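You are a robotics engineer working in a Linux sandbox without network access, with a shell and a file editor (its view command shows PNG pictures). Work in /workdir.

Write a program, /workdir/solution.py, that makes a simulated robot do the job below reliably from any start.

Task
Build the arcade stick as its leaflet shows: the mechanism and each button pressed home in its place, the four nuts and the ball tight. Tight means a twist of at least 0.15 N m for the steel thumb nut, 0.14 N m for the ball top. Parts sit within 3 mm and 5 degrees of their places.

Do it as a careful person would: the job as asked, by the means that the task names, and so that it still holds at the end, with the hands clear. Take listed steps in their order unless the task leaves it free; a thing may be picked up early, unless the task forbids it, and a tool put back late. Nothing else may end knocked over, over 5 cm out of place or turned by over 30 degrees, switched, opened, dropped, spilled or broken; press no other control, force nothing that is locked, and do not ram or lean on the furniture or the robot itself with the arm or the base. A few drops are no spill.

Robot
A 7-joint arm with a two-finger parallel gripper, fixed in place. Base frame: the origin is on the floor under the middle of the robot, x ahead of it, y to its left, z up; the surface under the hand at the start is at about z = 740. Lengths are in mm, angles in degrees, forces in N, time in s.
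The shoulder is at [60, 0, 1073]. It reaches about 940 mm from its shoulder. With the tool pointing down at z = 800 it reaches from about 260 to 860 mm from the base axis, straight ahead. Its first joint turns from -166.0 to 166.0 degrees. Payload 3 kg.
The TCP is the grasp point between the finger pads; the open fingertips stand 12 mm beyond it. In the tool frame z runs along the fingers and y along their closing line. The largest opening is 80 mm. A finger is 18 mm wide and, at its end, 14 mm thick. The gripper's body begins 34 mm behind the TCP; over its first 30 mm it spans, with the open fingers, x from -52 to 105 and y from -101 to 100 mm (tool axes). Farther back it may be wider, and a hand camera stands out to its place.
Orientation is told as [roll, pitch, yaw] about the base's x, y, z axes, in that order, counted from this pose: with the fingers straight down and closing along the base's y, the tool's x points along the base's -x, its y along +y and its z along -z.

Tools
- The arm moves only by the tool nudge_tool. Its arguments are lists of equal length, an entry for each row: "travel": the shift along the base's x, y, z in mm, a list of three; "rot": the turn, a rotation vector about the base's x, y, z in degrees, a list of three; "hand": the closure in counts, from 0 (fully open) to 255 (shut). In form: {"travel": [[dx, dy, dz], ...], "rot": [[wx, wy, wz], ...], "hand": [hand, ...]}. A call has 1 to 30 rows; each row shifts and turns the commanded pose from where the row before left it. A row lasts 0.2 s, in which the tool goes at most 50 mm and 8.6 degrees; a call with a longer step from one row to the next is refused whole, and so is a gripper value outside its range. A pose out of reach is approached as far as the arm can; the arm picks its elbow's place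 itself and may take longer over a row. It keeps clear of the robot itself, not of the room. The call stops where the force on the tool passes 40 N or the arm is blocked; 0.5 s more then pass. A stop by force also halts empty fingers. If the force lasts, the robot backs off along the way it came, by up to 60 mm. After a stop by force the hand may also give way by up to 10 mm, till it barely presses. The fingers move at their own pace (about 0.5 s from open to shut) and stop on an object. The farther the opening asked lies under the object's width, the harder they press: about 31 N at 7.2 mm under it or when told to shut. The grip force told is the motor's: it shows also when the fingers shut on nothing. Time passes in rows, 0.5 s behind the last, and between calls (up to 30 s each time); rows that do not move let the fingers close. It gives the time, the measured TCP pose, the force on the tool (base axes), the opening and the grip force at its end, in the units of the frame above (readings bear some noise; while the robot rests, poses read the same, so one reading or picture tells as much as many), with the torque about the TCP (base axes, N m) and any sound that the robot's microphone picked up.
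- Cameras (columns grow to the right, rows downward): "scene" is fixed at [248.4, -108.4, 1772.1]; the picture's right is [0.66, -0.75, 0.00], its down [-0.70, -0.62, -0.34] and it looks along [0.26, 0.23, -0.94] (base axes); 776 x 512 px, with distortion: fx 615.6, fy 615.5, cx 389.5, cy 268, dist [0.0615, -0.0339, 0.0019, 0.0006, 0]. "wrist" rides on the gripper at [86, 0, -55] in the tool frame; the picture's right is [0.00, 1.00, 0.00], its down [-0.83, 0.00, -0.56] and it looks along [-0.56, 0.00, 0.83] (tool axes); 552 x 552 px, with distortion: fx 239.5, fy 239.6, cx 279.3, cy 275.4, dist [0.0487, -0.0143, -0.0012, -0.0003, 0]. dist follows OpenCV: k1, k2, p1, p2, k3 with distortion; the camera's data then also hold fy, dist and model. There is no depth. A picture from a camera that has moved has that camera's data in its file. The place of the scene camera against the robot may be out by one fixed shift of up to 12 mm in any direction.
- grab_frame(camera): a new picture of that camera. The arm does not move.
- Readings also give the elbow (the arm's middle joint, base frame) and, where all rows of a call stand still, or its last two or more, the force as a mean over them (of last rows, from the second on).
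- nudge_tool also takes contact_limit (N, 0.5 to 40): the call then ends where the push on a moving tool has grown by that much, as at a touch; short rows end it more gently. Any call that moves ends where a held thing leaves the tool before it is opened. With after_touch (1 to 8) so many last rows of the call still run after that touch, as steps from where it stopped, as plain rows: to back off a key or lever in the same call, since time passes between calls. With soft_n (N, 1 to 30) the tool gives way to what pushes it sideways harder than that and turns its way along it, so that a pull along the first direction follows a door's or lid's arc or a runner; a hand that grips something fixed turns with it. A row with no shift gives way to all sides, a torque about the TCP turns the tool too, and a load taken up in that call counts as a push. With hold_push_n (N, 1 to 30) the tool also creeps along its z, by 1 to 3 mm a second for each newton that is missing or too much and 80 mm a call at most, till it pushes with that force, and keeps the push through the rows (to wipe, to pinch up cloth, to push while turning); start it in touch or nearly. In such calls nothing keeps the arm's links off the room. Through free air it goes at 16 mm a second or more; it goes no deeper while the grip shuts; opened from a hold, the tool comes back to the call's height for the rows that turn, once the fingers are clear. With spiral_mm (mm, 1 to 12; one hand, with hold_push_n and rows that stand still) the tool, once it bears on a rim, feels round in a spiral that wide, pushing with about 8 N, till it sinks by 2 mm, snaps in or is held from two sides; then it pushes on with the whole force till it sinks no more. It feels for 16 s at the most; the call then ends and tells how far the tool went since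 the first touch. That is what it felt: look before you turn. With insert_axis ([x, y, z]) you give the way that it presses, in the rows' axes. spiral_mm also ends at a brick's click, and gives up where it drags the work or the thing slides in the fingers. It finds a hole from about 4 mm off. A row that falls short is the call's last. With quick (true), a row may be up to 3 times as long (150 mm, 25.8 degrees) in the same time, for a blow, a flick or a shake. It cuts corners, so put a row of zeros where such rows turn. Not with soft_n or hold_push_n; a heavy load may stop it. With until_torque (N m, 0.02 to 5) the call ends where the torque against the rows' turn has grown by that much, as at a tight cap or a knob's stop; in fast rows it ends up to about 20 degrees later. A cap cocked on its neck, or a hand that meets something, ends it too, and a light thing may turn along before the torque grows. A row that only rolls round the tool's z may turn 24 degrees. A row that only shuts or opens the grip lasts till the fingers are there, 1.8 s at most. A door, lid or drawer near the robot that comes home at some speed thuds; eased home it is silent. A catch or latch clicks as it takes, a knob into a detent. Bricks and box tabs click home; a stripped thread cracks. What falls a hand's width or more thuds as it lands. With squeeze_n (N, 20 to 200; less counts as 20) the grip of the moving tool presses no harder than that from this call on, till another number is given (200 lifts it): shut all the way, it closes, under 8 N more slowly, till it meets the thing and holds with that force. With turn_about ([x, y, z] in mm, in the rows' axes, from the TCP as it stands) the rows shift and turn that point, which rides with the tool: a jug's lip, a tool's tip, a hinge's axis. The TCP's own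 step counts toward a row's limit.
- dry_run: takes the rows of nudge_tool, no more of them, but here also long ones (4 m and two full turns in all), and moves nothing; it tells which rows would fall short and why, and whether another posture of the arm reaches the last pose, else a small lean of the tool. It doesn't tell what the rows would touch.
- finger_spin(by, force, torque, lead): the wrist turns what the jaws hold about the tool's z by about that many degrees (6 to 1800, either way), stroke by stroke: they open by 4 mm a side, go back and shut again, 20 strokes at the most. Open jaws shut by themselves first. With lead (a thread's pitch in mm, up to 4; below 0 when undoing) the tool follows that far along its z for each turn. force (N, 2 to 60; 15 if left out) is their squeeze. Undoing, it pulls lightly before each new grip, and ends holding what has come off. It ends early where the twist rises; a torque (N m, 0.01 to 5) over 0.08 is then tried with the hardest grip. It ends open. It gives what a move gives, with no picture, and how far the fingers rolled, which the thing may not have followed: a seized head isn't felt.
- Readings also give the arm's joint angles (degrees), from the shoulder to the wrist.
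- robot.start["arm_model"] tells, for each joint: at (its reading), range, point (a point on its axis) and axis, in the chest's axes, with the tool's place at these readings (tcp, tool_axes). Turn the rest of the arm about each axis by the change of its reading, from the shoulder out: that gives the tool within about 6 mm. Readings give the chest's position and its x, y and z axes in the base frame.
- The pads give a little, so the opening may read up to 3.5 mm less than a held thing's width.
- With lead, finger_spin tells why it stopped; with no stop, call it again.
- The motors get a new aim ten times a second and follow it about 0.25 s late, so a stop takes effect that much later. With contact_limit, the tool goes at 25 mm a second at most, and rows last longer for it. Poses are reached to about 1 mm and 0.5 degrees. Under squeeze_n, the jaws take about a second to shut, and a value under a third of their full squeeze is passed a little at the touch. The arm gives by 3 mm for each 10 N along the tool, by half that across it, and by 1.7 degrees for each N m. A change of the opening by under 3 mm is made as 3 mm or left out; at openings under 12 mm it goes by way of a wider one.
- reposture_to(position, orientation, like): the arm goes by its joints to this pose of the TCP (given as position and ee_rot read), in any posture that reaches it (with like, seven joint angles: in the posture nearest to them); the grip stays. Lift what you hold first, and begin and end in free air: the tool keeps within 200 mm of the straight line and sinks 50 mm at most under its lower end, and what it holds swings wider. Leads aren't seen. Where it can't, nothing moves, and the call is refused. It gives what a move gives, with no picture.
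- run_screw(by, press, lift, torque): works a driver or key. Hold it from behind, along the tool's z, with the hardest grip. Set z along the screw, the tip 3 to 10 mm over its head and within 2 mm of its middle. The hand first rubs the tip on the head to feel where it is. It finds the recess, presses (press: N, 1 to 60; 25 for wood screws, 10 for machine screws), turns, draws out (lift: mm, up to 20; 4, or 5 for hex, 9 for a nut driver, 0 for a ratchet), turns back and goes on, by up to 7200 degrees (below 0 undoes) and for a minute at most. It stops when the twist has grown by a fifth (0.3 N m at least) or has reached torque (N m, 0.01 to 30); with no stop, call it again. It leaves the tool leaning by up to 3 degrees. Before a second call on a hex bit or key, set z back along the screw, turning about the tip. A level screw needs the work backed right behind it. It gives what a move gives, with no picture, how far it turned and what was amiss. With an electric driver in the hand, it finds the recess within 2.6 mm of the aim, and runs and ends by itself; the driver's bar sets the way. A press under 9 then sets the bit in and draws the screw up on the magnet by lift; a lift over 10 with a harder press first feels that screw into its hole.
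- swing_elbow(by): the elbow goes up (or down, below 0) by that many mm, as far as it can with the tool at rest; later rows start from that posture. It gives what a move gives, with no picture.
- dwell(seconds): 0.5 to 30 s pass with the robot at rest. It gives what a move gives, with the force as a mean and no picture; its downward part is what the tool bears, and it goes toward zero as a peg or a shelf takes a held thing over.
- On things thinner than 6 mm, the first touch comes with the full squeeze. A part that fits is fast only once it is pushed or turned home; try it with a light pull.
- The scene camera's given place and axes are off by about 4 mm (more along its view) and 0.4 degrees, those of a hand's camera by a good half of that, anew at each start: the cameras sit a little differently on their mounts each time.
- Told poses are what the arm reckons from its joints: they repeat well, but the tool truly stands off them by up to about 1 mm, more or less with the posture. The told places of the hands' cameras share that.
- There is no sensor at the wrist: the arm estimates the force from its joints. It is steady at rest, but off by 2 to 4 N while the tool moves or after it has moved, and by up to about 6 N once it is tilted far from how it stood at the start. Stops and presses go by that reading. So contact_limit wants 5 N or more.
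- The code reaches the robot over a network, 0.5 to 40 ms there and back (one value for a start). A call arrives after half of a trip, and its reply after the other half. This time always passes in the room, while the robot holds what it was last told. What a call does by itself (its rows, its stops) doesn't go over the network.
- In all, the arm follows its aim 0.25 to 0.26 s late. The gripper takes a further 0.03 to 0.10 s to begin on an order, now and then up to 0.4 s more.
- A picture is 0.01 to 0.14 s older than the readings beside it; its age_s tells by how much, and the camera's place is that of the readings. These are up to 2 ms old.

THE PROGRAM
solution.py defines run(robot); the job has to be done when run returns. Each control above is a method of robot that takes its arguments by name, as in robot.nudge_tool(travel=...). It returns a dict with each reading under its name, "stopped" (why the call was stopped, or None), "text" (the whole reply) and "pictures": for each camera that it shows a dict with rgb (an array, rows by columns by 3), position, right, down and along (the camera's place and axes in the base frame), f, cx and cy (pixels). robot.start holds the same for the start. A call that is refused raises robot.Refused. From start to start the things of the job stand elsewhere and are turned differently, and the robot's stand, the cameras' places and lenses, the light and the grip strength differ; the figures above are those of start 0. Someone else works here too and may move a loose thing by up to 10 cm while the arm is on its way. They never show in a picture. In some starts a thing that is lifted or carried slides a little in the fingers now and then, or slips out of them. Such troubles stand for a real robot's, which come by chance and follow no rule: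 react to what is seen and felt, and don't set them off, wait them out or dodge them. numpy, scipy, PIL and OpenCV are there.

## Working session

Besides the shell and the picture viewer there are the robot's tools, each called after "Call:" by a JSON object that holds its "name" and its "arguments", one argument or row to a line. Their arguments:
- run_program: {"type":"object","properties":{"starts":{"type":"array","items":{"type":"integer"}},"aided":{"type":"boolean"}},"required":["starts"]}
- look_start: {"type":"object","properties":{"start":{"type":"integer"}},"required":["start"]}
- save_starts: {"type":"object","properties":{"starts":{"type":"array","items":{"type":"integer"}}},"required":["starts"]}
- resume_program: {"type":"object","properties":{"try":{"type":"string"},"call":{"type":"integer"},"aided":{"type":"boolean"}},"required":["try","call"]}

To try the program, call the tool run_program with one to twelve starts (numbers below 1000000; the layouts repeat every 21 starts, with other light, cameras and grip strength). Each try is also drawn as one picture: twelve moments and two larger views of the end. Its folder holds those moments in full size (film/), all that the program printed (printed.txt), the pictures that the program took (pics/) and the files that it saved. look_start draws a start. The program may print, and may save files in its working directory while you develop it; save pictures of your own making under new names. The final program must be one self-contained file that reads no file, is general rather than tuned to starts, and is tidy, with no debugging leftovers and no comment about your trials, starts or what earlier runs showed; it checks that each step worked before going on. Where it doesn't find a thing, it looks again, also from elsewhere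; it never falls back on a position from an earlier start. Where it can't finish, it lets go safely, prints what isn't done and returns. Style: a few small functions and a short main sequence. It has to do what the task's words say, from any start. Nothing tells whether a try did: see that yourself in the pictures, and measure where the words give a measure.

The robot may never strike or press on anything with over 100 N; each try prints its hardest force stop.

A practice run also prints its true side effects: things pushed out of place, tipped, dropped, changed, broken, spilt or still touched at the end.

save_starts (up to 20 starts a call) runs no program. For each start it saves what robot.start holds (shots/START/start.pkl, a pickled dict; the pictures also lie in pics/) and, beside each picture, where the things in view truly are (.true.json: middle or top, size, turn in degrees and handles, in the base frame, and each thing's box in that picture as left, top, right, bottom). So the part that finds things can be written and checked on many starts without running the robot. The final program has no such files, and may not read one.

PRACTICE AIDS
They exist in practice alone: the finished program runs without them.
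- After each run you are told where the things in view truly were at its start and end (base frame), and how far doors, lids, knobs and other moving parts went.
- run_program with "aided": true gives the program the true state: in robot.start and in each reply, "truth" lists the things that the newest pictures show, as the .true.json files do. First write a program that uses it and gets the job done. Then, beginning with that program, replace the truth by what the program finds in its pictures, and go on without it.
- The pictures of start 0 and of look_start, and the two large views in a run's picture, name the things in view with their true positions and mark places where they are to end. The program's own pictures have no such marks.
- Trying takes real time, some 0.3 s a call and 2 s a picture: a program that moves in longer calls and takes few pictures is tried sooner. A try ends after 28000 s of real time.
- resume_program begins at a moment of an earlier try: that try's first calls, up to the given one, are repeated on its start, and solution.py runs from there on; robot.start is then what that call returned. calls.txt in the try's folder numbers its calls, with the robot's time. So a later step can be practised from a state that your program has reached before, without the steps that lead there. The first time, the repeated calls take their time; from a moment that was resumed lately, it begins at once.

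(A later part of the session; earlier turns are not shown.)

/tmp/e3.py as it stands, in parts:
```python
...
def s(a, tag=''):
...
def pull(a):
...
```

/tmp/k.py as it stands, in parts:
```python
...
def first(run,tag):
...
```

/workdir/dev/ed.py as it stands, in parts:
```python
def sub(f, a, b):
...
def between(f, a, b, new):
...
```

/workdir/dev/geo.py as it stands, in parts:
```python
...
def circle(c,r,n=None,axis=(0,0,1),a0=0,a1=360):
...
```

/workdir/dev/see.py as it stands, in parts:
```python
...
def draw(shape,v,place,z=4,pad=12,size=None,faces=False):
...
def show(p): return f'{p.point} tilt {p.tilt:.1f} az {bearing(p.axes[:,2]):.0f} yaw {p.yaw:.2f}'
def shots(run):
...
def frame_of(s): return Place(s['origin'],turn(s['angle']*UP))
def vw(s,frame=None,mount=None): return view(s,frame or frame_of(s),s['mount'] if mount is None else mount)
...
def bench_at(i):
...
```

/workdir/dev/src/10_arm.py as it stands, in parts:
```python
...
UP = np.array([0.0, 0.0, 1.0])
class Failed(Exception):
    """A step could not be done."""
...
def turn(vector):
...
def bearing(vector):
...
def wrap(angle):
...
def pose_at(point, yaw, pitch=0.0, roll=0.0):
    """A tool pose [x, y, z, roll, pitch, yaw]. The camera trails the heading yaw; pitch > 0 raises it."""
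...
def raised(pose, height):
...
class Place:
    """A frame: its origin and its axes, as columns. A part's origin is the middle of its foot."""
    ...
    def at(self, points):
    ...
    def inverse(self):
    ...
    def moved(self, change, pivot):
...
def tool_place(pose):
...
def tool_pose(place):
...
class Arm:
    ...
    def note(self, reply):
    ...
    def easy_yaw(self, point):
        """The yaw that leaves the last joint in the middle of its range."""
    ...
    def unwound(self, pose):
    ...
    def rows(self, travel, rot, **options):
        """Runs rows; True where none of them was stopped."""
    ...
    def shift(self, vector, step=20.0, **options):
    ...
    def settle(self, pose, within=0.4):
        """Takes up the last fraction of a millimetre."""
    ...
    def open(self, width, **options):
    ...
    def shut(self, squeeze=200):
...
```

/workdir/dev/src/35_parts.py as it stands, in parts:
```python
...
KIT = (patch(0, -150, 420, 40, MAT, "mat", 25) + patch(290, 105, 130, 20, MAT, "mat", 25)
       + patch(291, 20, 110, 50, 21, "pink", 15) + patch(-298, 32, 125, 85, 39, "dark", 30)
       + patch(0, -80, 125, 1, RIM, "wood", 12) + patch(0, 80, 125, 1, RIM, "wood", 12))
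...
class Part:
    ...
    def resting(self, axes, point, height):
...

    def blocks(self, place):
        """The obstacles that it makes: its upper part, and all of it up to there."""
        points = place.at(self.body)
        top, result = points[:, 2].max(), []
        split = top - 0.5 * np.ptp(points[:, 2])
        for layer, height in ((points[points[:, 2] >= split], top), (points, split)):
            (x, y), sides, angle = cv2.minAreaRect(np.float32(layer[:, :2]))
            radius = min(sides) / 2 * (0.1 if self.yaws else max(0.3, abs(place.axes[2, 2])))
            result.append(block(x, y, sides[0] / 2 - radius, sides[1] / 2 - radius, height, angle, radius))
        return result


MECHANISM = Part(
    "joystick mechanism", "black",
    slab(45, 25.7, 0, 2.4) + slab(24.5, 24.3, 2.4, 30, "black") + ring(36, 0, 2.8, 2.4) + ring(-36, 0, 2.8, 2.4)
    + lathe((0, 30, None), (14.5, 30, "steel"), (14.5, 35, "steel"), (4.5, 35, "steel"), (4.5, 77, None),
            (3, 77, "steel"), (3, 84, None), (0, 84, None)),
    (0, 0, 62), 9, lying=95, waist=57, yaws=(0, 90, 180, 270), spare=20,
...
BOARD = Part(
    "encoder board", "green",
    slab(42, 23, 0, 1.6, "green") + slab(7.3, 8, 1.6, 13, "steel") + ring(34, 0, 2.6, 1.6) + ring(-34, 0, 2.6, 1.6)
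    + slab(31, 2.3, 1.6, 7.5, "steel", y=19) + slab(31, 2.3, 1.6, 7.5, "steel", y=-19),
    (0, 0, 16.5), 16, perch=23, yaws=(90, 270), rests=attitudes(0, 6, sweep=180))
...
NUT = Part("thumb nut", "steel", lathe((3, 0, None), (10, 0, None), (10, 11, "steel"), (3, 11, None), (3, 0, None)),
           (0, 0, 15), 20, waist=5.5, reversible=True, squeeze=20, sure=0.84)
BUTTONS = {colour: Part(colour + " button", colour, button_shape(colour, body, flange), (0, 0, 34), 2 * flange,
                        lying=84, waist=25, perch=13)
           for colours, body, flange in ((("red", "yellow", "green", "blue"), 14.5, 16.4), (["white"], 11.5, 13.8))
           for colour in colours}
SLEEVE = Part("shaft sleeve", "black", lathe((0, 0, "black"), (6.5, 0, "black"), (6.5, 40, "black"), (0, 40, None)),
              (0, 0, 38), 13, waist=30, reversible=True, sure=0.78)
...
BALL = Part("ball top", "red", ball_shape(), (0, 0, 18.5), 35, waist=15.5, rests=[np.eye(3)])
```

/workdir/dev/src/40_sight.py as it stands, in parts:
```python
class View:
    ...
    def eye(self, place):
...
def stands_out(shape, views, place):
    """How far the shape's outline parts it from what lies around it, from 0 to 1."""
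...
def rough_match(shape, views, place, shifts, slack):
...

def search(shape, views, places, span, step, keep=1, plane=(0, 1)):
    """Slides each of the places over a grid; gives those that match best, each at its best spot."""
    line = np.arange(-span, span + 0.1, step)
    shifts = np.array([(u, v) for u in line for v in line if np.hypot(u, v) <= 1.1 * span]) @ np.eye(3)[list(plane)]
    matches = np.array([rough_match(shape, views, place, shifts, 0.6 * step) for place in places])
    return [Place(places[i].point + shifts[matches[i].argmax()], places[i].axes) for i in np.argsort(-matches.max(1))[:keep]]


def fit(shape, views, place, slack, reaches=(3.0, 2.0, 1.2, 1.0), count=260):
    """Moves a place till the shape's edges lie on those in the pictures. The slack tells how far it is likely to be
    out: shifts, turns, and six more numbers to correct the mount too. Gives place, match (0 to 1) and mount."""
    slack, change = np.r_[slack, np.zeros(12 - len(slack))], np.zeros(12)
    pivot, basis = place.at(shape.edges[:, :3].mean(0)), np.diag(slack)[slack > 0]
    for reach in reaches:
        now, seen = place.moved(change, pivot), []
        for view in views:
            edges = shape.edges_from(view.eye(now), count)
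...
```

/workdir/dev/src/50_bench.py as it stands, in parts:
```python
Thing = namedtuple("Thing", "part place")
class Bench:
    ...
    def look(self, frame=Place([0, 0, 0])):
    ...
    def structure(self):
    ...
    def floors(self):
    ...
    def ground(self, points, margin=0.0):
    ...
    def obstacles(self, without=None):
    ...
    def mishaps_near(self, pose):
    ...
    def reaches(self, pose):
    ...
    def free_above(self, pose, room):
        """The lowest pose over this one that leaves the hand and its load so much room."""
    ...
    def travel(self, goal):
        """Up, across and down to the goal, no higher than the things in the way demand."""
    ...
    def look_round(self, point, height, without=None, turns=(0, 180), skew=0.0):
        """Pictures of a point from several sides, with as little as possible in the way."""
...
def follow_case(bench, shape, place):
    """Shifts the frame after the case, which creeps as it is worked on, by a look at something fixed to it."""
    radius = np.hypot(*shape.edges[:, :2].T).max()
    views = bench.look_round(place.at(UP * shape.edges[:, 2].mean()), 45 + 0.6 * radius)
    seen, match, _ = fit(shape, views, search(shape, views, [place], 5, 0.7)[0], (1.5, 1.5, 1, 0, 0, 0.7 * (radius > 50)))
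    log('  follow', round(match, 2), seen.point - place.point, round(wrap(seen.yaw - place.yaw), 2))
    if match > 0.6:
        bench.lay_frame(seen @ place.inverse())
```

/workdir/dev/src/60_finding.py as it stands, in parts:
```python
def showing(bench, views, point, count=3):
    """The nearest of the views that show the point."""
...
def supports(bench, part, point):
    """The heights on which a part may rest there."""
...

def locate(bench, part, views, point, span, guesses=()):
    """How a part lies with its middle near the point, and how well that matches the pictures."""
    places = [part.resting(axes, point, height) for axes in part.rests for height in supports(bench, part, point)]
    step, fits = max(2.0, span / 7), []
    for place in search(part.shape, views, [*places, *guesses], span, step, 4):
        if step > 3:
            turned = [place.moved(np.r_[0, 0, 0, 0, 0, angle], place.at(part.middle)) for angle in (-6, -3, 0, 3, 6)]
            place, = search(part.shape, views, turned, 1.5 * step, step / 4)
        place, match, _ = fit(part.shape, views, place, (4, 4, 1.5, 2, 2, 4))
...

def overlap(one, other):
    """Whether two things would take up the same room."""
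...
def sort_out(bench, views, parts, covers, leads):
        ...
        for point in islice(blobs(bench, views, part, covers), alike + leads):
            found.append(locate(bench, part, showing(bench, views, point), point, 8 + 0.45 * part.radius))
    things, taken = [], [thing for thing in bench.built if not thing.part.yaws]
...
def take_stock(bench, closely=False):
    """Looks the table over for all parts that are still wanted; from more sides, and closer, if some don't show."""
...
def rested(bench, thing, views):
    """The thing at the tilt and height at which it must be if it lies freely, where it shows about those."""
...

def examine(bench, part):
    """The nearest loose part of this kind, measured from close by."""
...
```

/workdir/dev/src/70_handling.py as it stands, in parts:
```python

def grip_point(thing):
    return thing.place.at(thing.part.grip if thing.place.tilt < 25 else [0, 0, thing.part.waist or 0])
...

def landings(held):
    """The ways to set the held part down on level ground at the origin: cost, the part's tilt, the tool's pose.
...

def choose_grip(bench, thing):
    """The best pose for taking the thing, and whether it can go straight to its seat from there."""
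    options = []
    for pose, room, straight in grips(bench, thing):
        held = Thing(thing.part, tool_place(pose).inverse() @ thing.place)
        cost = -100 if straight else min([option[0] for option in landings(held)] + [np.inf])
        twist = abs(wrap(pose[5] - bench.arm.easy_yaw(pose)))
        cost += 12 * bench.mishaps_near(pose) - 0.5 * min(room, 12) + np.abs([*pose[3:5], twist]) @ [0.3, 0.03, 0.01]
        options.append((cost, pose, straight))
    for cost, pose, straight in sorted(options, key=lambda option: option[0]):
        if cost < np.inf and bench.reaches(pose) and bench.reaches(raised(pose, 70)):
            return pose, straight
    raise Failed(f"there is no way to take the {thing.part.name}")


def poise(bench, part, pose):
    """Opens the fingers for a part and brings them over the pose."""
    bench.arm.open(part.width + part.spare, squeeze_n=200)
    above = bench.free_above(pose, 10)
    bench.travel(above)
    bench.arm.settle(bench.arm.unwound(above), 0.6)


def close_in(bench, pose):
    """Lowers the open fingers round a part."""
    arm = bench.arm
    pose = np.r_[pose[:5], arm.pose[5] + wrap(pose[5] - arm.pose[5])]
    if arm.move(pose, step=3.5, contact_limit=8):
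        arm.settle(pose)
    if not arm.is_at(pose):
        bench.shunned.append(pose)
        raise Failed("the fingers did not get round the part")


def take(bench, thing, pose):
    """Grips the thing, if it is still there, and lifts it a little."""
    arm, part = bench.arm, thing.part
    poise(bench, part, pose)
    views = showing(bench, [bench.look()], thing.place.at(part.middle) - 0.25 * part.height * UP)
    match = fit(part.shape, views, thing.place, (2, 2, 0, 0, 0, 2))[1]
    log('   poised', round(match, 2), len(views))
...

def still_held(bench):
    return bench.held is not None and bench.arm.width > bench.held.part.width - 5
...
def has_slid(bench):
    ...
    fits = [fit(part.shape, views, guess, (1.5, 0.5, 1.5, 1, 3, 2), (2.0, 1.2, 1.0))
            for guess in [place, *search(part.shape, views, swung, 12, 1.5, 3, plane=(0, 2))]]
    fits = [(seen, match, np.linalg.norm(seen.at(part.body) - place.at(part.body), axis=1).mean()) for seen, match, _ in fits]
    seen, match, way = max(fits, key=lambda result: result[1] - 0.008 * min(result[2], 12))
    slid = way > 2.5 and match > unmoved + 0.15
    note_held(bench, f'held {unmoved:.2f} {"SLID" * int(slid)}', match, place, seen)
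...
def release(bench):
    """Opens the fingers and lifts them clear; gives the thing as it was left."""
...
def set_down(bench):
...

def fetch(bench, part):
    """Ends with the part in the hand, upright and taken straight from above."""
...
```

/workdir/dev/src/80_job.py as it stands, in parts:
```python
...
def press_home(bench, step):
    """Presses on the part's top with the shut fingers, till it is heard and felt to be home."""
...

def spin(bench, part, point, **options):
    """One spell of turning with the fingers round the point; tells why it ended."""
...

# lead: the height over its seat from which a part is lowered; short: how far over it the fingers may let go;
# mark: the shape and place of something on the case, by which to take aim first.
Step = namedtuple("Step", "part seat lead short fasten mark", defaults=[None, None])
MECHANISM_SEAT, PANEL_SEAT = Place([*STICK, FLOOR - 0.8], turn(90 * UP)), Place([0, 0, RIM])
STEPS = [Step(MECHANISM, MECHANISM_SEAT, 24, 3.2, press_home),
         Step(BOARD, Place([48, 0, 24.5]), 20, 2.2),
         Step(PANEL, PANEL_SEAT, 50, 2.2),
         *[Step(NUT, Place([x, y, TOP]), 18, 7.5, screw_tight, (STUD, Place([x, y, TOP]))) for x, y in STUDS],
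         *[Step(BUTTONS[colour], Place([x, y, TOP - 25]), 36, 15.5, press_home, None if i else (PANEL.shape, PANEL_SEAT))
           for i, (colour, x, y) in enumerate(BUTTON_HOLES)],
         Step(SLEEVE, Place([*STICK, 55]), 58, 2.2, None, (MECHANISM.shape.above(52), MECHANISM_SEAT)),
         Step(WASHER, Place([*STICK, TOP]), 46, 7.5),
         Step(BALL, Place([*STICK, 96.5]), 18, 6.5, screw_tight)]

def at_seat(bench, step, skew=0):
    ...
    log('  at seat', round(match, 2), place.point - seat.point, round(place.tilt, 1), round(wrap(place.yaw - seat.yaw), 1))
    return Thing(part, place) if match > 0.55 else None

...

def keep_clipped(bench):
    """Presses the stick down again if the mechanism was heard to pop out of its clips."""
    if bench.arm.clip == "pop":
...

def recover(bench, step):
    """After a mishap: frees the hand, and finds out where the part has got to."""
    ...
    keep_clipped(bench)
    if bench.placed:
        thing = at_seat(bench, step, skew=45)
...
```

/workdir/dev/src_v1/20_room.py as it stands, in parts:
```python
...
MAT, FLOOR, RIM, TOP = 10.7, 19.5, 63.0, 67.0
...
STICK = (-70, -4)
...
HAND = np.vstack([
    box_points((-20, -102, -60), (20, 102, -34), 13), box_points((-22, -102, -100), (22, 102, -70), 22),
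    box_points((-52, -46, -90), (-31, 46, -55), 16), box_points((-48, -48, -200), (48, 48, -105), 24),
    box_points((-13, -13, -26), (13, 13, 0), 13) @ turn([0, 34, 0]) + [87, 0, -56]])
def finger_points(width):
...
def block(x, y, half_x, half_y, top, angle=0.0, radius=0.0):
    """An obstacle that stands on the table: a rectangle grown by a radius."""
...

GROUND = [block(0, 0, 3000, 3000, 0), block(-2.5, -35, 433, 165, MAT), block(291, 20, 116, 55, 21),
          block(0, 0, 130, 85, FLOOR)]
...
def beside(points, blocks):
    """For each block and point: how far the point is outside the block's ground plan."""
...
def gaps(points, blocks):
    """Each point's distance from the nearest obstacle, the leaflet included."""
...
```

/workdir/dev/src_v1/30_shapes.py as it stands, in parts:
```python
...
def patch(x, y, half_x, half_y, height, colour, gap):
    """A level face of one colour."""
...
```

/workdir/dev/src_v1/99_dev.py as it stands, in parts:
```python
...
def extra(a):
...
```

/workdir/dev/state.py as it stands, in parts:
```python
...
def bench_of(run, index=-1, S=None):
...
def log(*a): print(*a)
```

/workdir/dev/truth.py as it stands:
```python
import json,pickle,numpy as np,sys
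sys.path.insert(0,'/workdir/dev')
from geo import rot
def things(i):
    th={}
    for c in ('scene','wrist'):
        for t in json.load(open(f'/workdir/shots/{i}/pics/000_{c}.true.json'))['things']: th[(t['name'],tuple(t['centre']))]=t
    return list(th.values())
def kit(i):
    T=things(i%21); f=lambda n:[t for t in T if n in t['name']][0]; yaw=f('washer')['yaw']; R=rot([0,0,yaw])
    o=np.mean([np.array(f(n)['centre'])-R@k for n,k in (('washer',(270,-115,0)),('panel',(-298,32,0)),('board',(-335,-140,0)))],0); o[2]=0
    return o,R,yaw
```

```bash
cd /workdir && cp -r dev/src dev/src_v2 && cat > /tmp/edit1.py <<'EOF'
exec(open('/workdir/dev/ed.py').read())
sub('20_room.py','block(291, 20, 116, 55, 21)','block(293, 27, 118, 54, 21)')
sub('35_parts.py','patch(291, 20, 110, 50, 21, "pink", 15)','patch(293, 27, 112, 49, 21, "pink", 15)')
between('35_parts.py','    def blocks(self, place):','MECHANISM = Part(','''    def blocks(self, place):
        """The obstacles that it makes: its upper part, and all of it up to there."""
        points = place.at(self.body)
        top, result = points[:, 2].max(), []
        split = top - (0.35 if self.yaws and place.tilt > 60 else 0.5) * np.ptp(points[:, 2])
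        for layer, height in ((points[points[:, 2] >= split], top), (points, split)):
            (x, y), sides, angle = cv2.minAreaRect(np.float32(layer[:, :2]))
            radius = min(sides) / 2 * (0.1 if self.yaws else max(0.3, abs(place.axes[2, 2])))
            result.append(block(x, y, sides[0] / 2 - radius, sides[1] / 2 - radius, height, angle, radius))
        return result


''')
between('40_sight.py','def search(','def fit(','''def search(shape, views, places, span, step, keep=1, along=(0, 1)):
    """Slides each of the places over a grid along these axes; gives those that match best, each at its best spot."""
    grid = np.array(list(product(np.arange(-span, span + 0.1, step), repeat=len(along))))
    shifts = grid[np.linalg.norm(grid, axis=1) <= 1.1 * span] @ np.eye(3)[list(along)]
    matches = np.array([rough_match(shape, views, place, shifts, 0.6 * step) for place in places])
    return [Place(places[i].point + shifts[matches[i].argmax()], places[i].axes) for i in np.argsort(-matches.max(1))[:keep]]


''')
sub('70_handling.py','plane=(0, 2)','along=(0, 2)')
sub('50_bench.py','search(shape, views, [place], 5, 0.7)[0]','search(shape, views, [place], 4.8, 0.8, along=(0, 1, 2))[0]')
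between('60_finding.py','def locate(','def overlap(','''def judged(part, views, place, slack):
    """The part fitted to the pictures from a rough place, and how well it then matches them."""
    place, match, _ = fit(part.shape, views, place, slack)
    return Thing(part, place), (2 * match + stands_out(part.shape, views, place)) / 3


def locate(bench, part, views, point, span, guesses=()):
    """The likeliest ways in which a part rests with its middle near the point, with their matches; the best first."""
    places = [part.resting(axes, point, height) for axes in part.rests for height in supports(bench, part, point)]
    step, fits = max(2.0, span / 7), []
    for place in search(part.shape, views, [*places, *guesses], span, step, 4):
        if step > 3:
            turned = [place.moved(np.r_[0, 0, 0, 0, 0, angle], place.at(part.middle)) for angle in (-6, -3, 0, 3, 6)]
            place, = search(part.shape, views, turned, 1.5 * step, step / 4)
        fits.append(judged(part, views, place, (4, 4, 1.5, 2, 2, 4)))
    return sorted(fits, key=lambda result: -result[1])


def propped(thing, views):
    """The thing at any height and tilt near its own, as where it has fallen on something, and its match."""
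    part, place = thing
    for step in (12, 12, 6, 3):
        turned = [place.moved(np.r_[0, 0, 0, turns], place.at(part.middle)) for turns in product((-step, 0, step), repeat=3)]
        place, = search(part.shape, views, turned, step, step / 4, along=(0, 1, 2))
    return judged(part, views, place, (3, 3, 3, 4, 4, 4))


''')
sub('60_finding.py','point, 8 + 0.45 * part.radius))','point, 8 + 0.45 * part.radius)[0])')
between('60_finding.py','def examine(',None,'''def examine(bench, thing, doubt):
    """The loose thing as it shows from close by, or None. With more doubt, it is seen from other sides."""
    part, point = thing.part, thing.place.at(thing.part.middle)
    turns = (0, 90, 180, 270) if part is BALL else (0, 180)
    views = bench.look_round(point, 58 + 0.55 * part.radius, thing, turns, skew=15 * doubt)
    fits = locate(bench, part, views, point, 12, [thing.place])
    seen, match = fits[0]
    if match < part.sure + 0.1:
        askew = [propped(other, views) for other, _ in fits]
        seen, match = max([(seen, match), *[(other, value - 0.04) for other, value in askew]], key=lambda result: result[1])
    log('  examine', part.name, round(fits[0][1], 2), round(match, 2), len(views), show(seen.place), seen.place.at(part.middle) - point)
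    if match < part.sure - 0.04 * min(doubt, 3):
        return None
    seen = rested(bench, seen, views)
    bench.loose = [seen if other is thing else other for other in bench.loose]
    return seen
''')
EOF
python3 /tmp/edit1.py && cat > /tmp/a.py <<'EOF'
exec(open('/workdir/dev/see.py').read()); exec(open('/workdir/dev/data.py').read()); exec(open('/workdir/dev/state.py').read())
S=shots('027_start1'); I=[i for i,s in enumerate(S) if s['tag']=='1' and not s['held'] and s['pose'][2]<120 and s['pose'][2]>100 and abs(s['pose'][0]-48)<20]
ims=[]
for i in I[::2]:
    b=bench_of('027_start1',i,S); th=[t for t in b.loose if t.part is BOARD][0]; V=[vw(S[i]),vw(S[i+1])]
    F=locate(b,BOARD,V,th.place.at(BOARD.middle),12,[th.place]); t0=time.time(); A=[propped(f[0],V) for f in F]
    tr=[(frame_of(S[i]).inverse().at(t['centre']),t['tilt'],t['yaw']-S[i]['angle']) for t in S[i]['truth'] if 'board' in t['name']]
    print(i,tr,round(time.time()-t0,1)); 
    for f,a in zip(F,A): print('    ',round(f[1],2),show(f[0].place),'->',round(a[1],2),show(a[0].place))
    best=max(A,key=lambda a:a[1])[0]; ims+=[cv2.resize(draw(BOARD.shape,v,best.place,size=330),(330,330)) for v in V]
cv2.imwrite('/tmp/v.png',np.hstack(ims[:4])[...,::-1])
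EOF
python3 /tmp/a.py
```

```text
47 [(array([46.88, -1.11, 38.  ]), 0, np.float64(-35.85499683962503))] 4.5
     0.67 [49.72  1.41 27.45] tilt 2.7 az -34 yaw 145.25 -> 0.84 [47.77 -0.6  33.03] tilt 1.6 az 46 yaw 144.32
     0.66 [50.6   0.94 25.95] tilt 1.5 az 70 yaw 143.89 -> 0.83 [47.81 -0.56 33.01] tilt 1.2 az 44 yaw 144.31
     0.59 [48.97 -0.15 24.55] tilt 0.5 az 9 yaw 138.61 -> 0.83 [47.83 -0.55 33.02] tilt 1.2 az 42 yaw 144.30
     0.59 [49.48  3.29 21.48] tilt 1.7 az 64 yaw 145.20 -> 0.84 [47.79 -0.59 33.02] tilt 1.4 az 43 yaw 144.31
49 [(array([46.88, -1.11, 38.  ]), 0, np.float64(-35.85499683962503))] 4.6
     0.68 [50.36  1.06 27.35] tilt 2.2 az 81 yaw 143.93 -> 0.83 [48.1  -0.23 33.99] tilt 0.9 az 83 yaw 144.32
     0.65 [55.12 -0.94 26.72] tilt 2.9 az -83 yaw 144.70 -> 0.83 [48.08 -0.25 34.02] tilt 1.2 az 73 yaw 144.30
     0.63 [54.39 -0.79 24.87] tilt 2.0 az 162 yaw 145.88 -> 0.83 [48.11 -0.21 33.94] tilt 0.7 az 90 yaw 144.31
     0.54 [46.77 -3.06 23.65] tilt 1.3 az -17 yaw 131.74 -> 0.83 [48.08 -0.26 34.02] tilt 1.2 az 70 yaw 144.29
52 [(array([46.88, -1.11, 38.  ]), 0, np.float64(-35.85499683962503))] 4.5
     0.7 [50.55  0.83 27.69] tilt 3.3 az 147 yaw 143.53 -> 0.85 [48.04 -0.53 33.11] tilt 1.0 az 56 yaw 144.47
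     0.68 [51.03  1.8  24.94] tilt 2.4 az -123 yaw 144.45 -> 0.85 [48.05 -0.53 33.08] tilt 1.3 az 53 yaw 144.42
     0.67 [51.2   2.12 23.99] tilt 2.9 az -85 yaw 145.45 -> 0.84 [48.04 -0.55 33.1 ] tilt 1.3 az 51 yaw 144.44
     0.57 [51.46 -4.51 24.07] tilt 0.8 az 117 yaw 153.59 -> 0.85 [48.03 -0.55 33.12] tilt 1.1 az 54 yaw 144.49
55 [(array([45.43, 11.61, 33.  ]), 10, np.float64(-32.85499683962503))] 4.6
     0.84 [47.4  11.06 28.08] tilt 9.3 az 130 yaw 147.22 -> 0.84 [47.3  11.14 28.21] tilt 10.1 az 127 yaw 147.21
     0.7 [48.08 11.38 24.24] tilt 2.5 az 139 yaw 147.10 -> 0.84 [47.29 11.1  28.25] tilt 10.0 az 128 yaw 147.26
     0.69 [49.16 12.91 23.46] tilt 1.4 az 106 yaw 150.60 -> 0.84 [47.28 11.11 28.24] tilt 10.1 az 125 yaw 147.23
     0.69 [49.36 12.8  23.5 ] tilt 1.0 az 105 yaw 150.90 -> 0.84 [47.29 11.11 28.22] tilt 10.1 az 125 yaw 147.22
57 [(array([45.43, 11.61, 33.  ]), 10, np.float64(-32.85499683962503))] 4.5
     0.83 [47.31 11.58 28.37] tilt 9.9 az 128 yaw 146.94 -> 0.83 [47.26 11.53 28.56] tilt 10.2 az 125 yaw 147.01
     0.72 [48.97 13.18 24.04] tilt 1.4 az 138 yaw 150.72 -> 0.85 [47.27 11.53 28.55] tilt 10.2 az 124 yaw 147.04
     0.71 [48.98 13.08 23.99] tilt 1.5 az 110 yaw 150.20 -> 0.84 [47.27 11.53 28.49] tilt 9.9 az 131 yaw 146.95
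     0.63 [45.    8.15 23.29] tilt 1.3 az 114 yaw 140.33 -> 0.82 [47.26 11.51 28.58] tilt 10.2 az 126 yaw 147.00
59 [(array([45.43, 11.61, 33.  ]), 10, np.float64(-32.85499683962503))] 4.6
     0.83 [47.51 11.97 28.41] tilt 10.5 az 127 yaw 146.92 -> 0.82 [47.45 11.87 28.47] tilt 10.4 az 133 yaw 146.86
     0.7 [49.41 13.26 24.29] tilt 1.3 az 130 yaw 150.33 -> 0.83 [47.44 11.9  28.59] tilt 10.7 az 125 yaw 146.95
     0.66 [46.96 14.66 24.48] tilt 1.0 az -10 yaw 150.86 -> 0.84 [47.44 11.89 28.55] tilt 10.7 az 124 yaw 146.92
     0.64 [45.48  8.5  23.33] tilt 1.4 az 108 yaw 140.80 -> 0.84 [47.41 11.85 28.63] tilt 10.7 az 125 yaw 146.91
```

```bash
cd /workdir && cat > /tmp/edit2.py <<'EOF'
exec(open('/workdir/dev/ed.py').read())
sub('60_finding.py','askew = [propped(other, views) for other, _ in fits]','askew = [propped(other, views) for other, _ in fits[:3]]')
between('70_handling.py','def grip_point(','def landings(','''# straight: whether the part can go straight to its seat; skew: by how much the closing fingers will roll it.
Grip = namedtuple("Grip", "pose opening straight skew cost")


def grip_point(thing):
    return thing.place.at(thing.part.grip if thing.place.tilt < 25 else [0, 0, thing.part.waist or 0])


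def stances(thing):
    """The tool's poses, round the grip point, at which the fingers close squarely on a thing, or will square it."""
    part, place = thing
    axis, upright = place.axes[:, 2], place.tilt < 25
    pitches = (0,) if part.waist is None else (0, 12, -12, 24, -24, 36, -32) if upright else range(-32, 61, 4)
    if 25 <= place.tilt <= 155:
        turns, yaws = [roll * axis for roll in (0, -8, 8, -16, 16)], bearing(axis) + np.array([0, 180])
    else:
        turns = [np.degrees(np.cross(UP, axis)) * np.sign(axis[2])]
        yaws = place.yaw + np.array(part.yaws) if part.yaws else range(0, 360, 15)
    for vector, yaw, pitch in product(turns, yaws, pitches):
        pose = tool_pose(Place(grip_point(thing), turn(vector)) @ tool_place(pose_at([0, 0, 0], yaw, pitch)))
        yield pose, upright and not pitch, 0.0
        if place.tilt > 4 and len(turns) == 1:
            yield pose * [1, 1, 1, 0, 1, 1], upright and not pitch, pose[3]


def grips(bench, thing, spare, aside):
    """The grips that leave the fingers and the hand room, with this much spare opening and so far off the middle."""
    part, others = thing.part, bench.obstacles(thing)
    blocks, top = bench.floors() + others + part.blocks(thing.place), thing.place.at(part.body)[:, 2].max()
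    fingers = np.vstack([finger_points(part.width + spare), finger_points(part.width)])
    for pose, straight, skew in stances(thing):
        tool = tool_place(pose) @ Place([aside, 0, 0])
        points = tool.at(fingers)
        rise = max(0.0, (bench.ground(points, 3) - points[:, 2]).max() + min(2.0, part.height - 2))
        tool = Place(rise * UP) @ tool
        room = min(gaps(tool.at(fingers), others).min(), gaps(tool.at(HAND), blocks).min() - 2.5)
        if room > 1.5 and rise < 10.5 and tool.point[2] < top + 10.5:
            cost = 0.5 * rise - 0.5 * min(room, 12) + 0.2 * abs(skew) + 20 * (spare < part.spare) + abs(aside)
            yield Grip(tool_pose(tool), part.width + spare, straight and not aside, skew, cost)


''')
between('70_handling.py','def choose_grip(','def close_in(','''def choose_grip(bench, thing):
    """The best grip on the thing, or None. Where it is tight, the fingers open less and take it off its middle."""
    part, options, best = thing.part, [], None
    for spare, aside in ((part.spare, 0), (6, 0), (6, 5), (6, -5)):
        for grip in grips(bench, thing, spare, aside if part.waist else 0):
            held = Thing(part, tool_place(grip.pose).inverse() @ thing.place)
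            cost = -100 if grip.straight else min([option[0] for option in landings(held)] + [np.inf])
            cost += np.abs([*grip.pose[3:5], wrap(grip.pose[5] - bench.arm.easy_yaw(grip.pose))]) @ [0.3, 0.03, 0.01]
            options.append(grip._replace(cost=grip.cost + cost + 25 * bench.mishaps_near(grip.pose)))
        best = next((grip for grip in sorted(options, key=lambda grip: grip.cost) if grip.cost < np.inf
                     and bench.reaches(grip.pose) and bench.reaches(raised(grip.pose, 70))), None)
        if best and not bench.mishaps_near(best.pose):
            break
    return best


def next_thing(bench, part):
    """The loose part of this kind that is easiest to take; if none can be taken, a part that is in its way."""
    def distance(thing, point):
        return np.linalg.norm(grip_point(thing) - point)

    things = [thing for thing in bench.loose if thing.part is part]
    costs = [grip.cost + 0.01 * distance(thing, bench.arm.pose[:3]) if (grip := choose_grip(bench, thing)) else np.inf
             for thing in things]
    if min(costs) == np.inf:
        pairs = [(distance(other, grip_point(thing)), other) for thing in things for other in bench.loose
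                 if other.part.waist and other is not thing]
        for gap, other in sorted(pairs, key=lambda pair: pair[0]):
            if gap < 110 and choose_grip(bench, other):
                return other
    return things[np.argmin(costs)]


def poise(bench, pose, opening):
    """Opens the fingers and brings them over the pose."""
    bench.arm.open(opening, squeeze_n=200)
    above = bench.free_above(pose, 10)
    bench.travel(above)
    bench.arm.settle(bench.arm.unwound(above), 0.6)


''')
between('70_handling.py','def take(','def still_held(','''def take(bench, thing, grip):
    """Grips the thing, if it is still there, and lifts it a little."""
    arm, part = bench.arm, thing.part
    poise(bench, grip.pose, grip.opening)
    views = showing(bench, [bench.look()], thing.place.at(part.middle) - 0.25 * part.height * UP)
    match = fit(part.shape, views, thing.place, (2, 2, 0, 0, 0, 2))[1]
    log('   poised', round(match, 2), len(views))
    if views and match < 0.3:
        bench.shunned.append(grip.pose)
        raise Failed(f"the {part.name} is no longer there")
    close_in(bench, grip.pose)
    to_tool = tool_place(arm.pose + [0, 0, 0, grip.skew, 0, 0]).inverse()
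    if not -5 < arm.shut(part.squeeze) - part.width < 2:
        bench.shunned.append(grip.pose)
        raise Failed(f"the fingers missed the {part.name}")
    bench.held = Thing(part, Place([0, -to_tool.at(grip_point(thing))[1], 0]) @ to_tool @ thing.place)
    bench.loose, bench.taken_from = [other for other in bench.loose if other is not thing], thing.place
    if not arm.shift(16 * UP, step=4.0, contact_limit=15):
        bench.shunned.append(grip.pose)
        bench.loose.append(release(bench) if still_held(bench) else thing)
        raise Failed(f"the {part.name} did not come up")


''')
sub('70_handling.py','slid = way > 2.5 and match > unmoved + 0.15','slid = way > 2.5 and match > max(unmoved + 0.15, part.sure)')
between('70_handling.py','def fetch(',None,'''def find(bench, part):
    """The next thing to take on the way to having this part, measured from close by."""
    for doubt in range(4):
        if any(thing.part is part for thing in bench.loose):
            thing = examine(bench, next_thing(bench, part), doubt)
            if thing:
                return thing
        if doubt < 3:
            take_stock(bench, closely=doubt > 0)
    raise Failed(f"no {part.name} was found")


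def fetch(bench, part):
    """Ends with the part in the hand, upright and taken straight from above."""
    for _ in range(8):
        thing = find(bench, part)
        grip = choose_grip(bench, thing)
        log('  take', thing.part.name, show(thing.place), grip and (grip.pose, round(grip.opening), round(grip.cost)))
        if grip:
            take(bench, thing, grip)
            if grip.straight and thing.part is part:
                return
            set_down(bench)
        elif next_thing(bench, part) is thing:
            break
    raise Failed(f"there is no way to take the {part.name} upright")
''')
between('80_job.py','def spin(','# lead: the height','''def get_round(bench, step, rise):
    """Brings the open fingers round the part at its seat; gives the point at which they hold it once it is home."""
    arm, part = bench.arm, step.part
    point = np.r_[bench.placed[0].place.point[:2], step.seat.at(part.grip)[2]]
    yaw = arm.pose[5] if np.linalg.norm((arm.pose[:3] - point)[:2]) < 10 else arm.easy_yaw(point)
    poise(bench, pose_at(point + rise * UP, yaw), part.width + part.spare)
    close_in(bench, pose_at(point + rise * UP, yaw))
    return point


def wring(arm, part, point, squeeze):
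    """Turns the part on till the pads slip on it; gives the twist that it bore."""
    middle = arm.easy_yaw(point)
    arm.settle(pose_at(point, np.clip(arm.pose[5], middle - 120, middle + 140)))
    if not -5 < arm.shut(squeeze) - part.width < 2:
        raise Failed(f"the {part.name} is not on its thread")
    arm.rows(np.zeros((14, 3)), [-2 * UP] * 12 + [0 * UP] * 2)
    borne, force = arm.reply["moment"][2], arm.reply["finger_force"]
    arm.open(part.width + part.spare, squeeze_n=200)
    log('   wring', borne, arm.reply["moment"][2], '=', round(borne - arm.reply["moment"][2], 2), force)
    return borne - arm.reply["moment"][2]


def screw_tight(bench, step, squeeze=200):
    """Runs the part down its thread, and tightens it till it bears well over the twist that is asked for."""
    arm, part, point = bench.arm, step.part, get_round(bench, step, 3)
    for spell in range(6):
        arm.settle(pose_at(point + 3 * UP, arm.pose[5]))
        reason = arm.note(bench.robot.finger_spin(by=1800, force=15, torque=0.15, lead=1.0))["stopped"]
        log('   spin', arm.pose[:3], extra(arm))
        arm.open(part.width + part.spare, squeeze_n=200)
        if (reason or spell) and any(wring(arm, part, point, squeeze) > 0.19 for _ in range(2)):
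            arm.shift((part.height - part.grip[2] + 22) * UP, step=6.0)
            return
    raise Failed(f"the {part.name} did not get tight")


def fasten_ball(bench, step):
    """Screws the ball tight. As that can lever the mechanism out of its clips, it is then tried with a light pull."""
    arm = bench.arm
    screw_tight(bench, step, squeeze=20)
    for _ in range(3):
        get_round(bench, step, 0)
        arm.shut()
        height, arm.clip = arm.pose[2], None
        arm.shift(4 * UP, step=1.0)
        loose = arm.pose[2] - height > 1.5
        log('   pull', round(arm.pose[2] - height, 1), arm.reply['contact_force'])
        arm.shift(-4 * UP * (not loose))
        arm.open(step.part.width + step.part.spare)
        arm.shift(38 * UP, step=6.0)
        if not loose and arm.clip != "pop":
            return
        press_home(bench, step)
    raise Failed("the mechanism does not stay in its clips")


''')
sub('80_job.py','''Step(SLEEVE, Place([*STICK, 55]), 58, 2.2, None, (MECHANISM.shape.above(52), MECHANISM_SEAT)),''','''Step(SLEEVE, Place([*STICK, 55]), 58, 2.2),''')
sub('80_job.py','18, 6.5, screw_tight)]','18, 6.5, fasten_ball)]')
sub('80_job.py','return Thing(part, place) if match > 0.55 else None','return Thing(part, place) if match > (0.75 if part is NUT else 0.55) else None     # a bare stud is much like a nut')
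between('80_job.py','def keep_clipped(','def recover(','')
sub('80_job.py','    keep_clipped(bench)\n    if bench.placed','    if bench.placed')
sub('80_job.py','            keep_clipped(bench)\n','')
EOF
python3 /tmp/edit2.py && dev/build.sh && cat > /tmp/a.py <<'EOF'
exec(open('/workdir/dev/see.py').read()); exec(open('/workdir/dev/data.py').read()); exec(open('/workdir/dev/state.py').read())
for run,part in (('027_start2',MECHANISM),('027_start9',MECHANISM),('027_start13',NUT),('027_start15',BUTTONS['white']),('027_start17',NUT),('027_start12',BUTTONS['white']),('027_start1',BOARD)):
    b=bench_of(run); print(run)
    for t in b.loose:
        if t.part is part:
            t0=time.time(); g=choose_grip(b,t); print('  ',show(t.place),g and (g.pose,g.opening,g.straight,round(g.skew),round(g.cost)),round(time.time()-t0,1))
    t=next_thing(b,part); print('  next',t.part.name,t.place.point)
b=bench_of('027_start15'); b.loose=[t for t in b.loose if not (t.part.colour=='white' and t.place.tilt<10 and t.part.waist)]
print(choose_grip(b,[t for t in b.loose if t.part is BUTTONS['white']][0]))
EOF
python3 /tmp/a.py
```

```text
027_start2
   [-165.18 -178.85   37.49] tilt 95.0 az 30 yaw 120.18 (array([-116.12, -150.27,   32.53,   -7.97,  -12.05, -150.48]), 29, np.False_, 0, 0) 0.4
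  next joystick mechanism [-165.18 -178.85   37.49]
027_start9
   [-223.48 -151.05   37.46] tilt 95.0 az 86 yaw 175.55 (array([-219.14,  -94.43,   32.5 ,    7.97,   -8.05,  -93.68]), 29, np.False_, 0, 2) 0.4
  next joystick mechanism [-223.48 -151.05   37.46]
027_start13
   [ -46.67 -144.74   11.71] tilt 0.9 az -99 yaw -0.00 (array([ -45.53, -140.59,   28.82,   -0.09,   24.9 , -105.  ]), 26, False, 0, 25) 0.8
   [ -83.72 -144.53   10.7 ] tilt 0.0 az -147 yaw 0.00 (array([ -86.22, -148.86,   25.7 ,   -0.  ,   -0.  ,   60.  ]), 26, False, 0, 24) 0.8
   [  10.17 -121.76   11.74] tilt 0.6 az -92 yaw -0.00 (array([  10.16, -121.92,   26.73,   -0.02,   -0.61,   90.  ]), 32.0, True, 0, -103) 0.3
   [  83.95 -144.69   11.63] tilt 0.5 az -80 yaw -0.00 (array([  83.98, -144.82,   26.62,    0.09,   -0.51,   90.  ]), 32.0, True, 0, -105) 0.3
  next thumb nut [  83.95 -144.69   11.63]
027_start15
   [355.4  -50.8   21.38] tilt 84.0 az 14 yaw 15.62 (array([374.75, -46.23,  33.23,  15.91,   3.76,  15.69]), 33.6, np.False_, 0, 92) 1.0
   [387.8   -8.73  12.95] tilt 1.2 az -20 yaw -0.01 (array([388.45,  -8.96,  46.94,   1.09,  -0.4 ,  90.  ]), 39.6, True, 0, -105) 0.3
  next white button [387.8   -8.73  12.95]
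027_start17
   [147.02 -77.58  10.7 ] tilt 0.0 az 68 yaw -0.00 None 1.0
   [  67.09 -143.4     7.4 ] tilt 0.5 az -30 yaw -0.00 (array([  67.19, -143.47,   24.92,    0.33,   -0.33,  105.  ]), 32.0, True, 0, -104) 0.3
   [  17.81 -123.42   20.18] tilt 91.5 az 88 yaw -91.75 (array([  18.  , -117.92,   27.05,    0.  ,  -20.  ,   88.04]), 32.0, np.False_, 0, 58) 0.4
  next thumb nut [  67.09 -143.4     7.4 ]
027_start12
   [413.99 -58.1   23.67] tilt 84.0 az 143 yaw 142.02 (array([394.14, -43.13,  34.84,  -7.96,  47.94, 142.15]), 39.6, np.False_, 0, 5) 0.4
  next white button [413.99 -58.1   23.67]
027_start1
   [47.31 11.58 27.06] tilt 9.9 az 128 yaw 146.94 (array([45.55, 13.82, 43.31,  0.  ,  3.26, 57.21]), 28.0, True, -9, -99) 0.0
  next encoder board [47.31 11.58 27.06]
Grip(pose=array([ 379.53,  -44.8 ,   32.97,   -7.96,    0.06, -165.19]), opening=39.6, straight=np.False_, skew=0.0, cost=np.float64(58.94079520209788))
```

```bash
cd /workdir && cat > /tmp/mc.py <<'EOF'
exec(open('/workdir/dev/see.py').read()); exec(open('/workdir/dev/data.py').read()); exec(open('/workdir/dev/state.py').read())
rng=np.random.default_rng(int(sys.argv[1])); 
import matplotlib; matplotlib.use('Agg'); import matplotlib.pyplot as plt
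cases=[(NUT,0,5),(NUT,90,5),(BUTTONS['red'],84,8),(BUTTONS['red'],180,8),(BUTTONS['red'],0,8),(SLEEVE,90,15)]
fig,ax=plt.subplots(3,2,figsize=(14,10))
for (part,tilt,k),a in zip(cases,ax.ravel()):
    b=bench_at(0); b.built=[Thing(s.part,s.seat) for s in STEPS[:k]]; b.wanted=[s.part for s in STEPS[k:]]; n=bad=0
    while n<70:
        p=np.array([rng.uniform(-200,260),rng.uniform(-150,140),0]); h=b.ground(p)[0]
        if h==FLOOR: continue
        pl=part.resting(turn(rng.uniform(0,360)*UP)@turn([0,tilt,0]),p,h); pts=pl.at(part.body)
        solid=[x for x in b.structure()+GROUND[2:] if not (x[2]>133 and h<60)]
        if gaps(pts+0.3*UP,solid).min()<0 or (h<60 and pts[:,2].max()>62): continue
        if h<60 and beside(p[None],[block(0,0,130,85,1)])[0,0]>55: continue
        n+=1; t=Thing(part,pl); b.loose=[t]; g=choose_grip(b,t); bad+=g is None
        a.plot(*p[:2],'rx' if g is None else 'go' if g.straight else 'bo')
    a.plot([-130,130,130,-130,-130],[-85,-85,85,85,-85],'k'); a.set_title(f'{part.name} {tilt} bad {bad}'); a.axis('equal')
plt.tight_layout(); plt.savefig('/tmp/v.png',dpi=70)
EOF
python3 -c "import matplotlib" 2>&1 | tail -1; time python3 /tmp/mc.py 1 2>&1 | tail -3
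```

```text
ModuleNotFoundError: No module named 'matplotlib'
    import matplotlib; matplotlib.use('Agg'); import matplotlib.pyplot as plt
    ^^^^^^^^^^^^^^^^^
ModuleNotFoundError: No module named 'matplotlib'
real	0m0.435s
user	0m0.597s
sys	0m0.044s
```

```bash
cd /workdir && python3 - <<'EOF'
s=open('/tmp/mc.py').read()
s=s.replace("import matplotlib; matplotlib.use('Agg'); import matplotlib.pyplot as plt\n","").replace("fig,ax=plt.subplots(3,2,figsize=(14,10))","ax=[np.full((320,500,3),255,np.uint8) for _ in cases]; px=lambda p:(int(p[0]+220),int(160-p[1]))").replace("ax.ravel()","ax")
s=s.replace("a.plot(*p[:2],'rx' if g is None else 'go' if g.straight else 'bo')","cv2.circle(a,px(p),4,(0,0,255) if g is None else (0,160,0) if g.straight else (255,0,0),-1)")
s=s[:s.index("    a.plot([-130")]+"    cv2.rectangle(a,px((-130,-85)),px((130,85)),(0,0,0)); cv2.putText(a,f'{part.name} {tilt} bad {bad}',(5,14),0,0.5,(0,0,0))\ncv2.imwrite('/tmp/v.png',np.vstack([np.hstack(ax[:3]),np.hstack(ax[3:])]))\n"
open('/tmp/mc.py','w').write(s)
EOF
time python3 /tmp/mc.py 1 2>&1 | tail -3
```

```text
real	4m52.529s
user	4m49.819s
sys	0m2.865s
```

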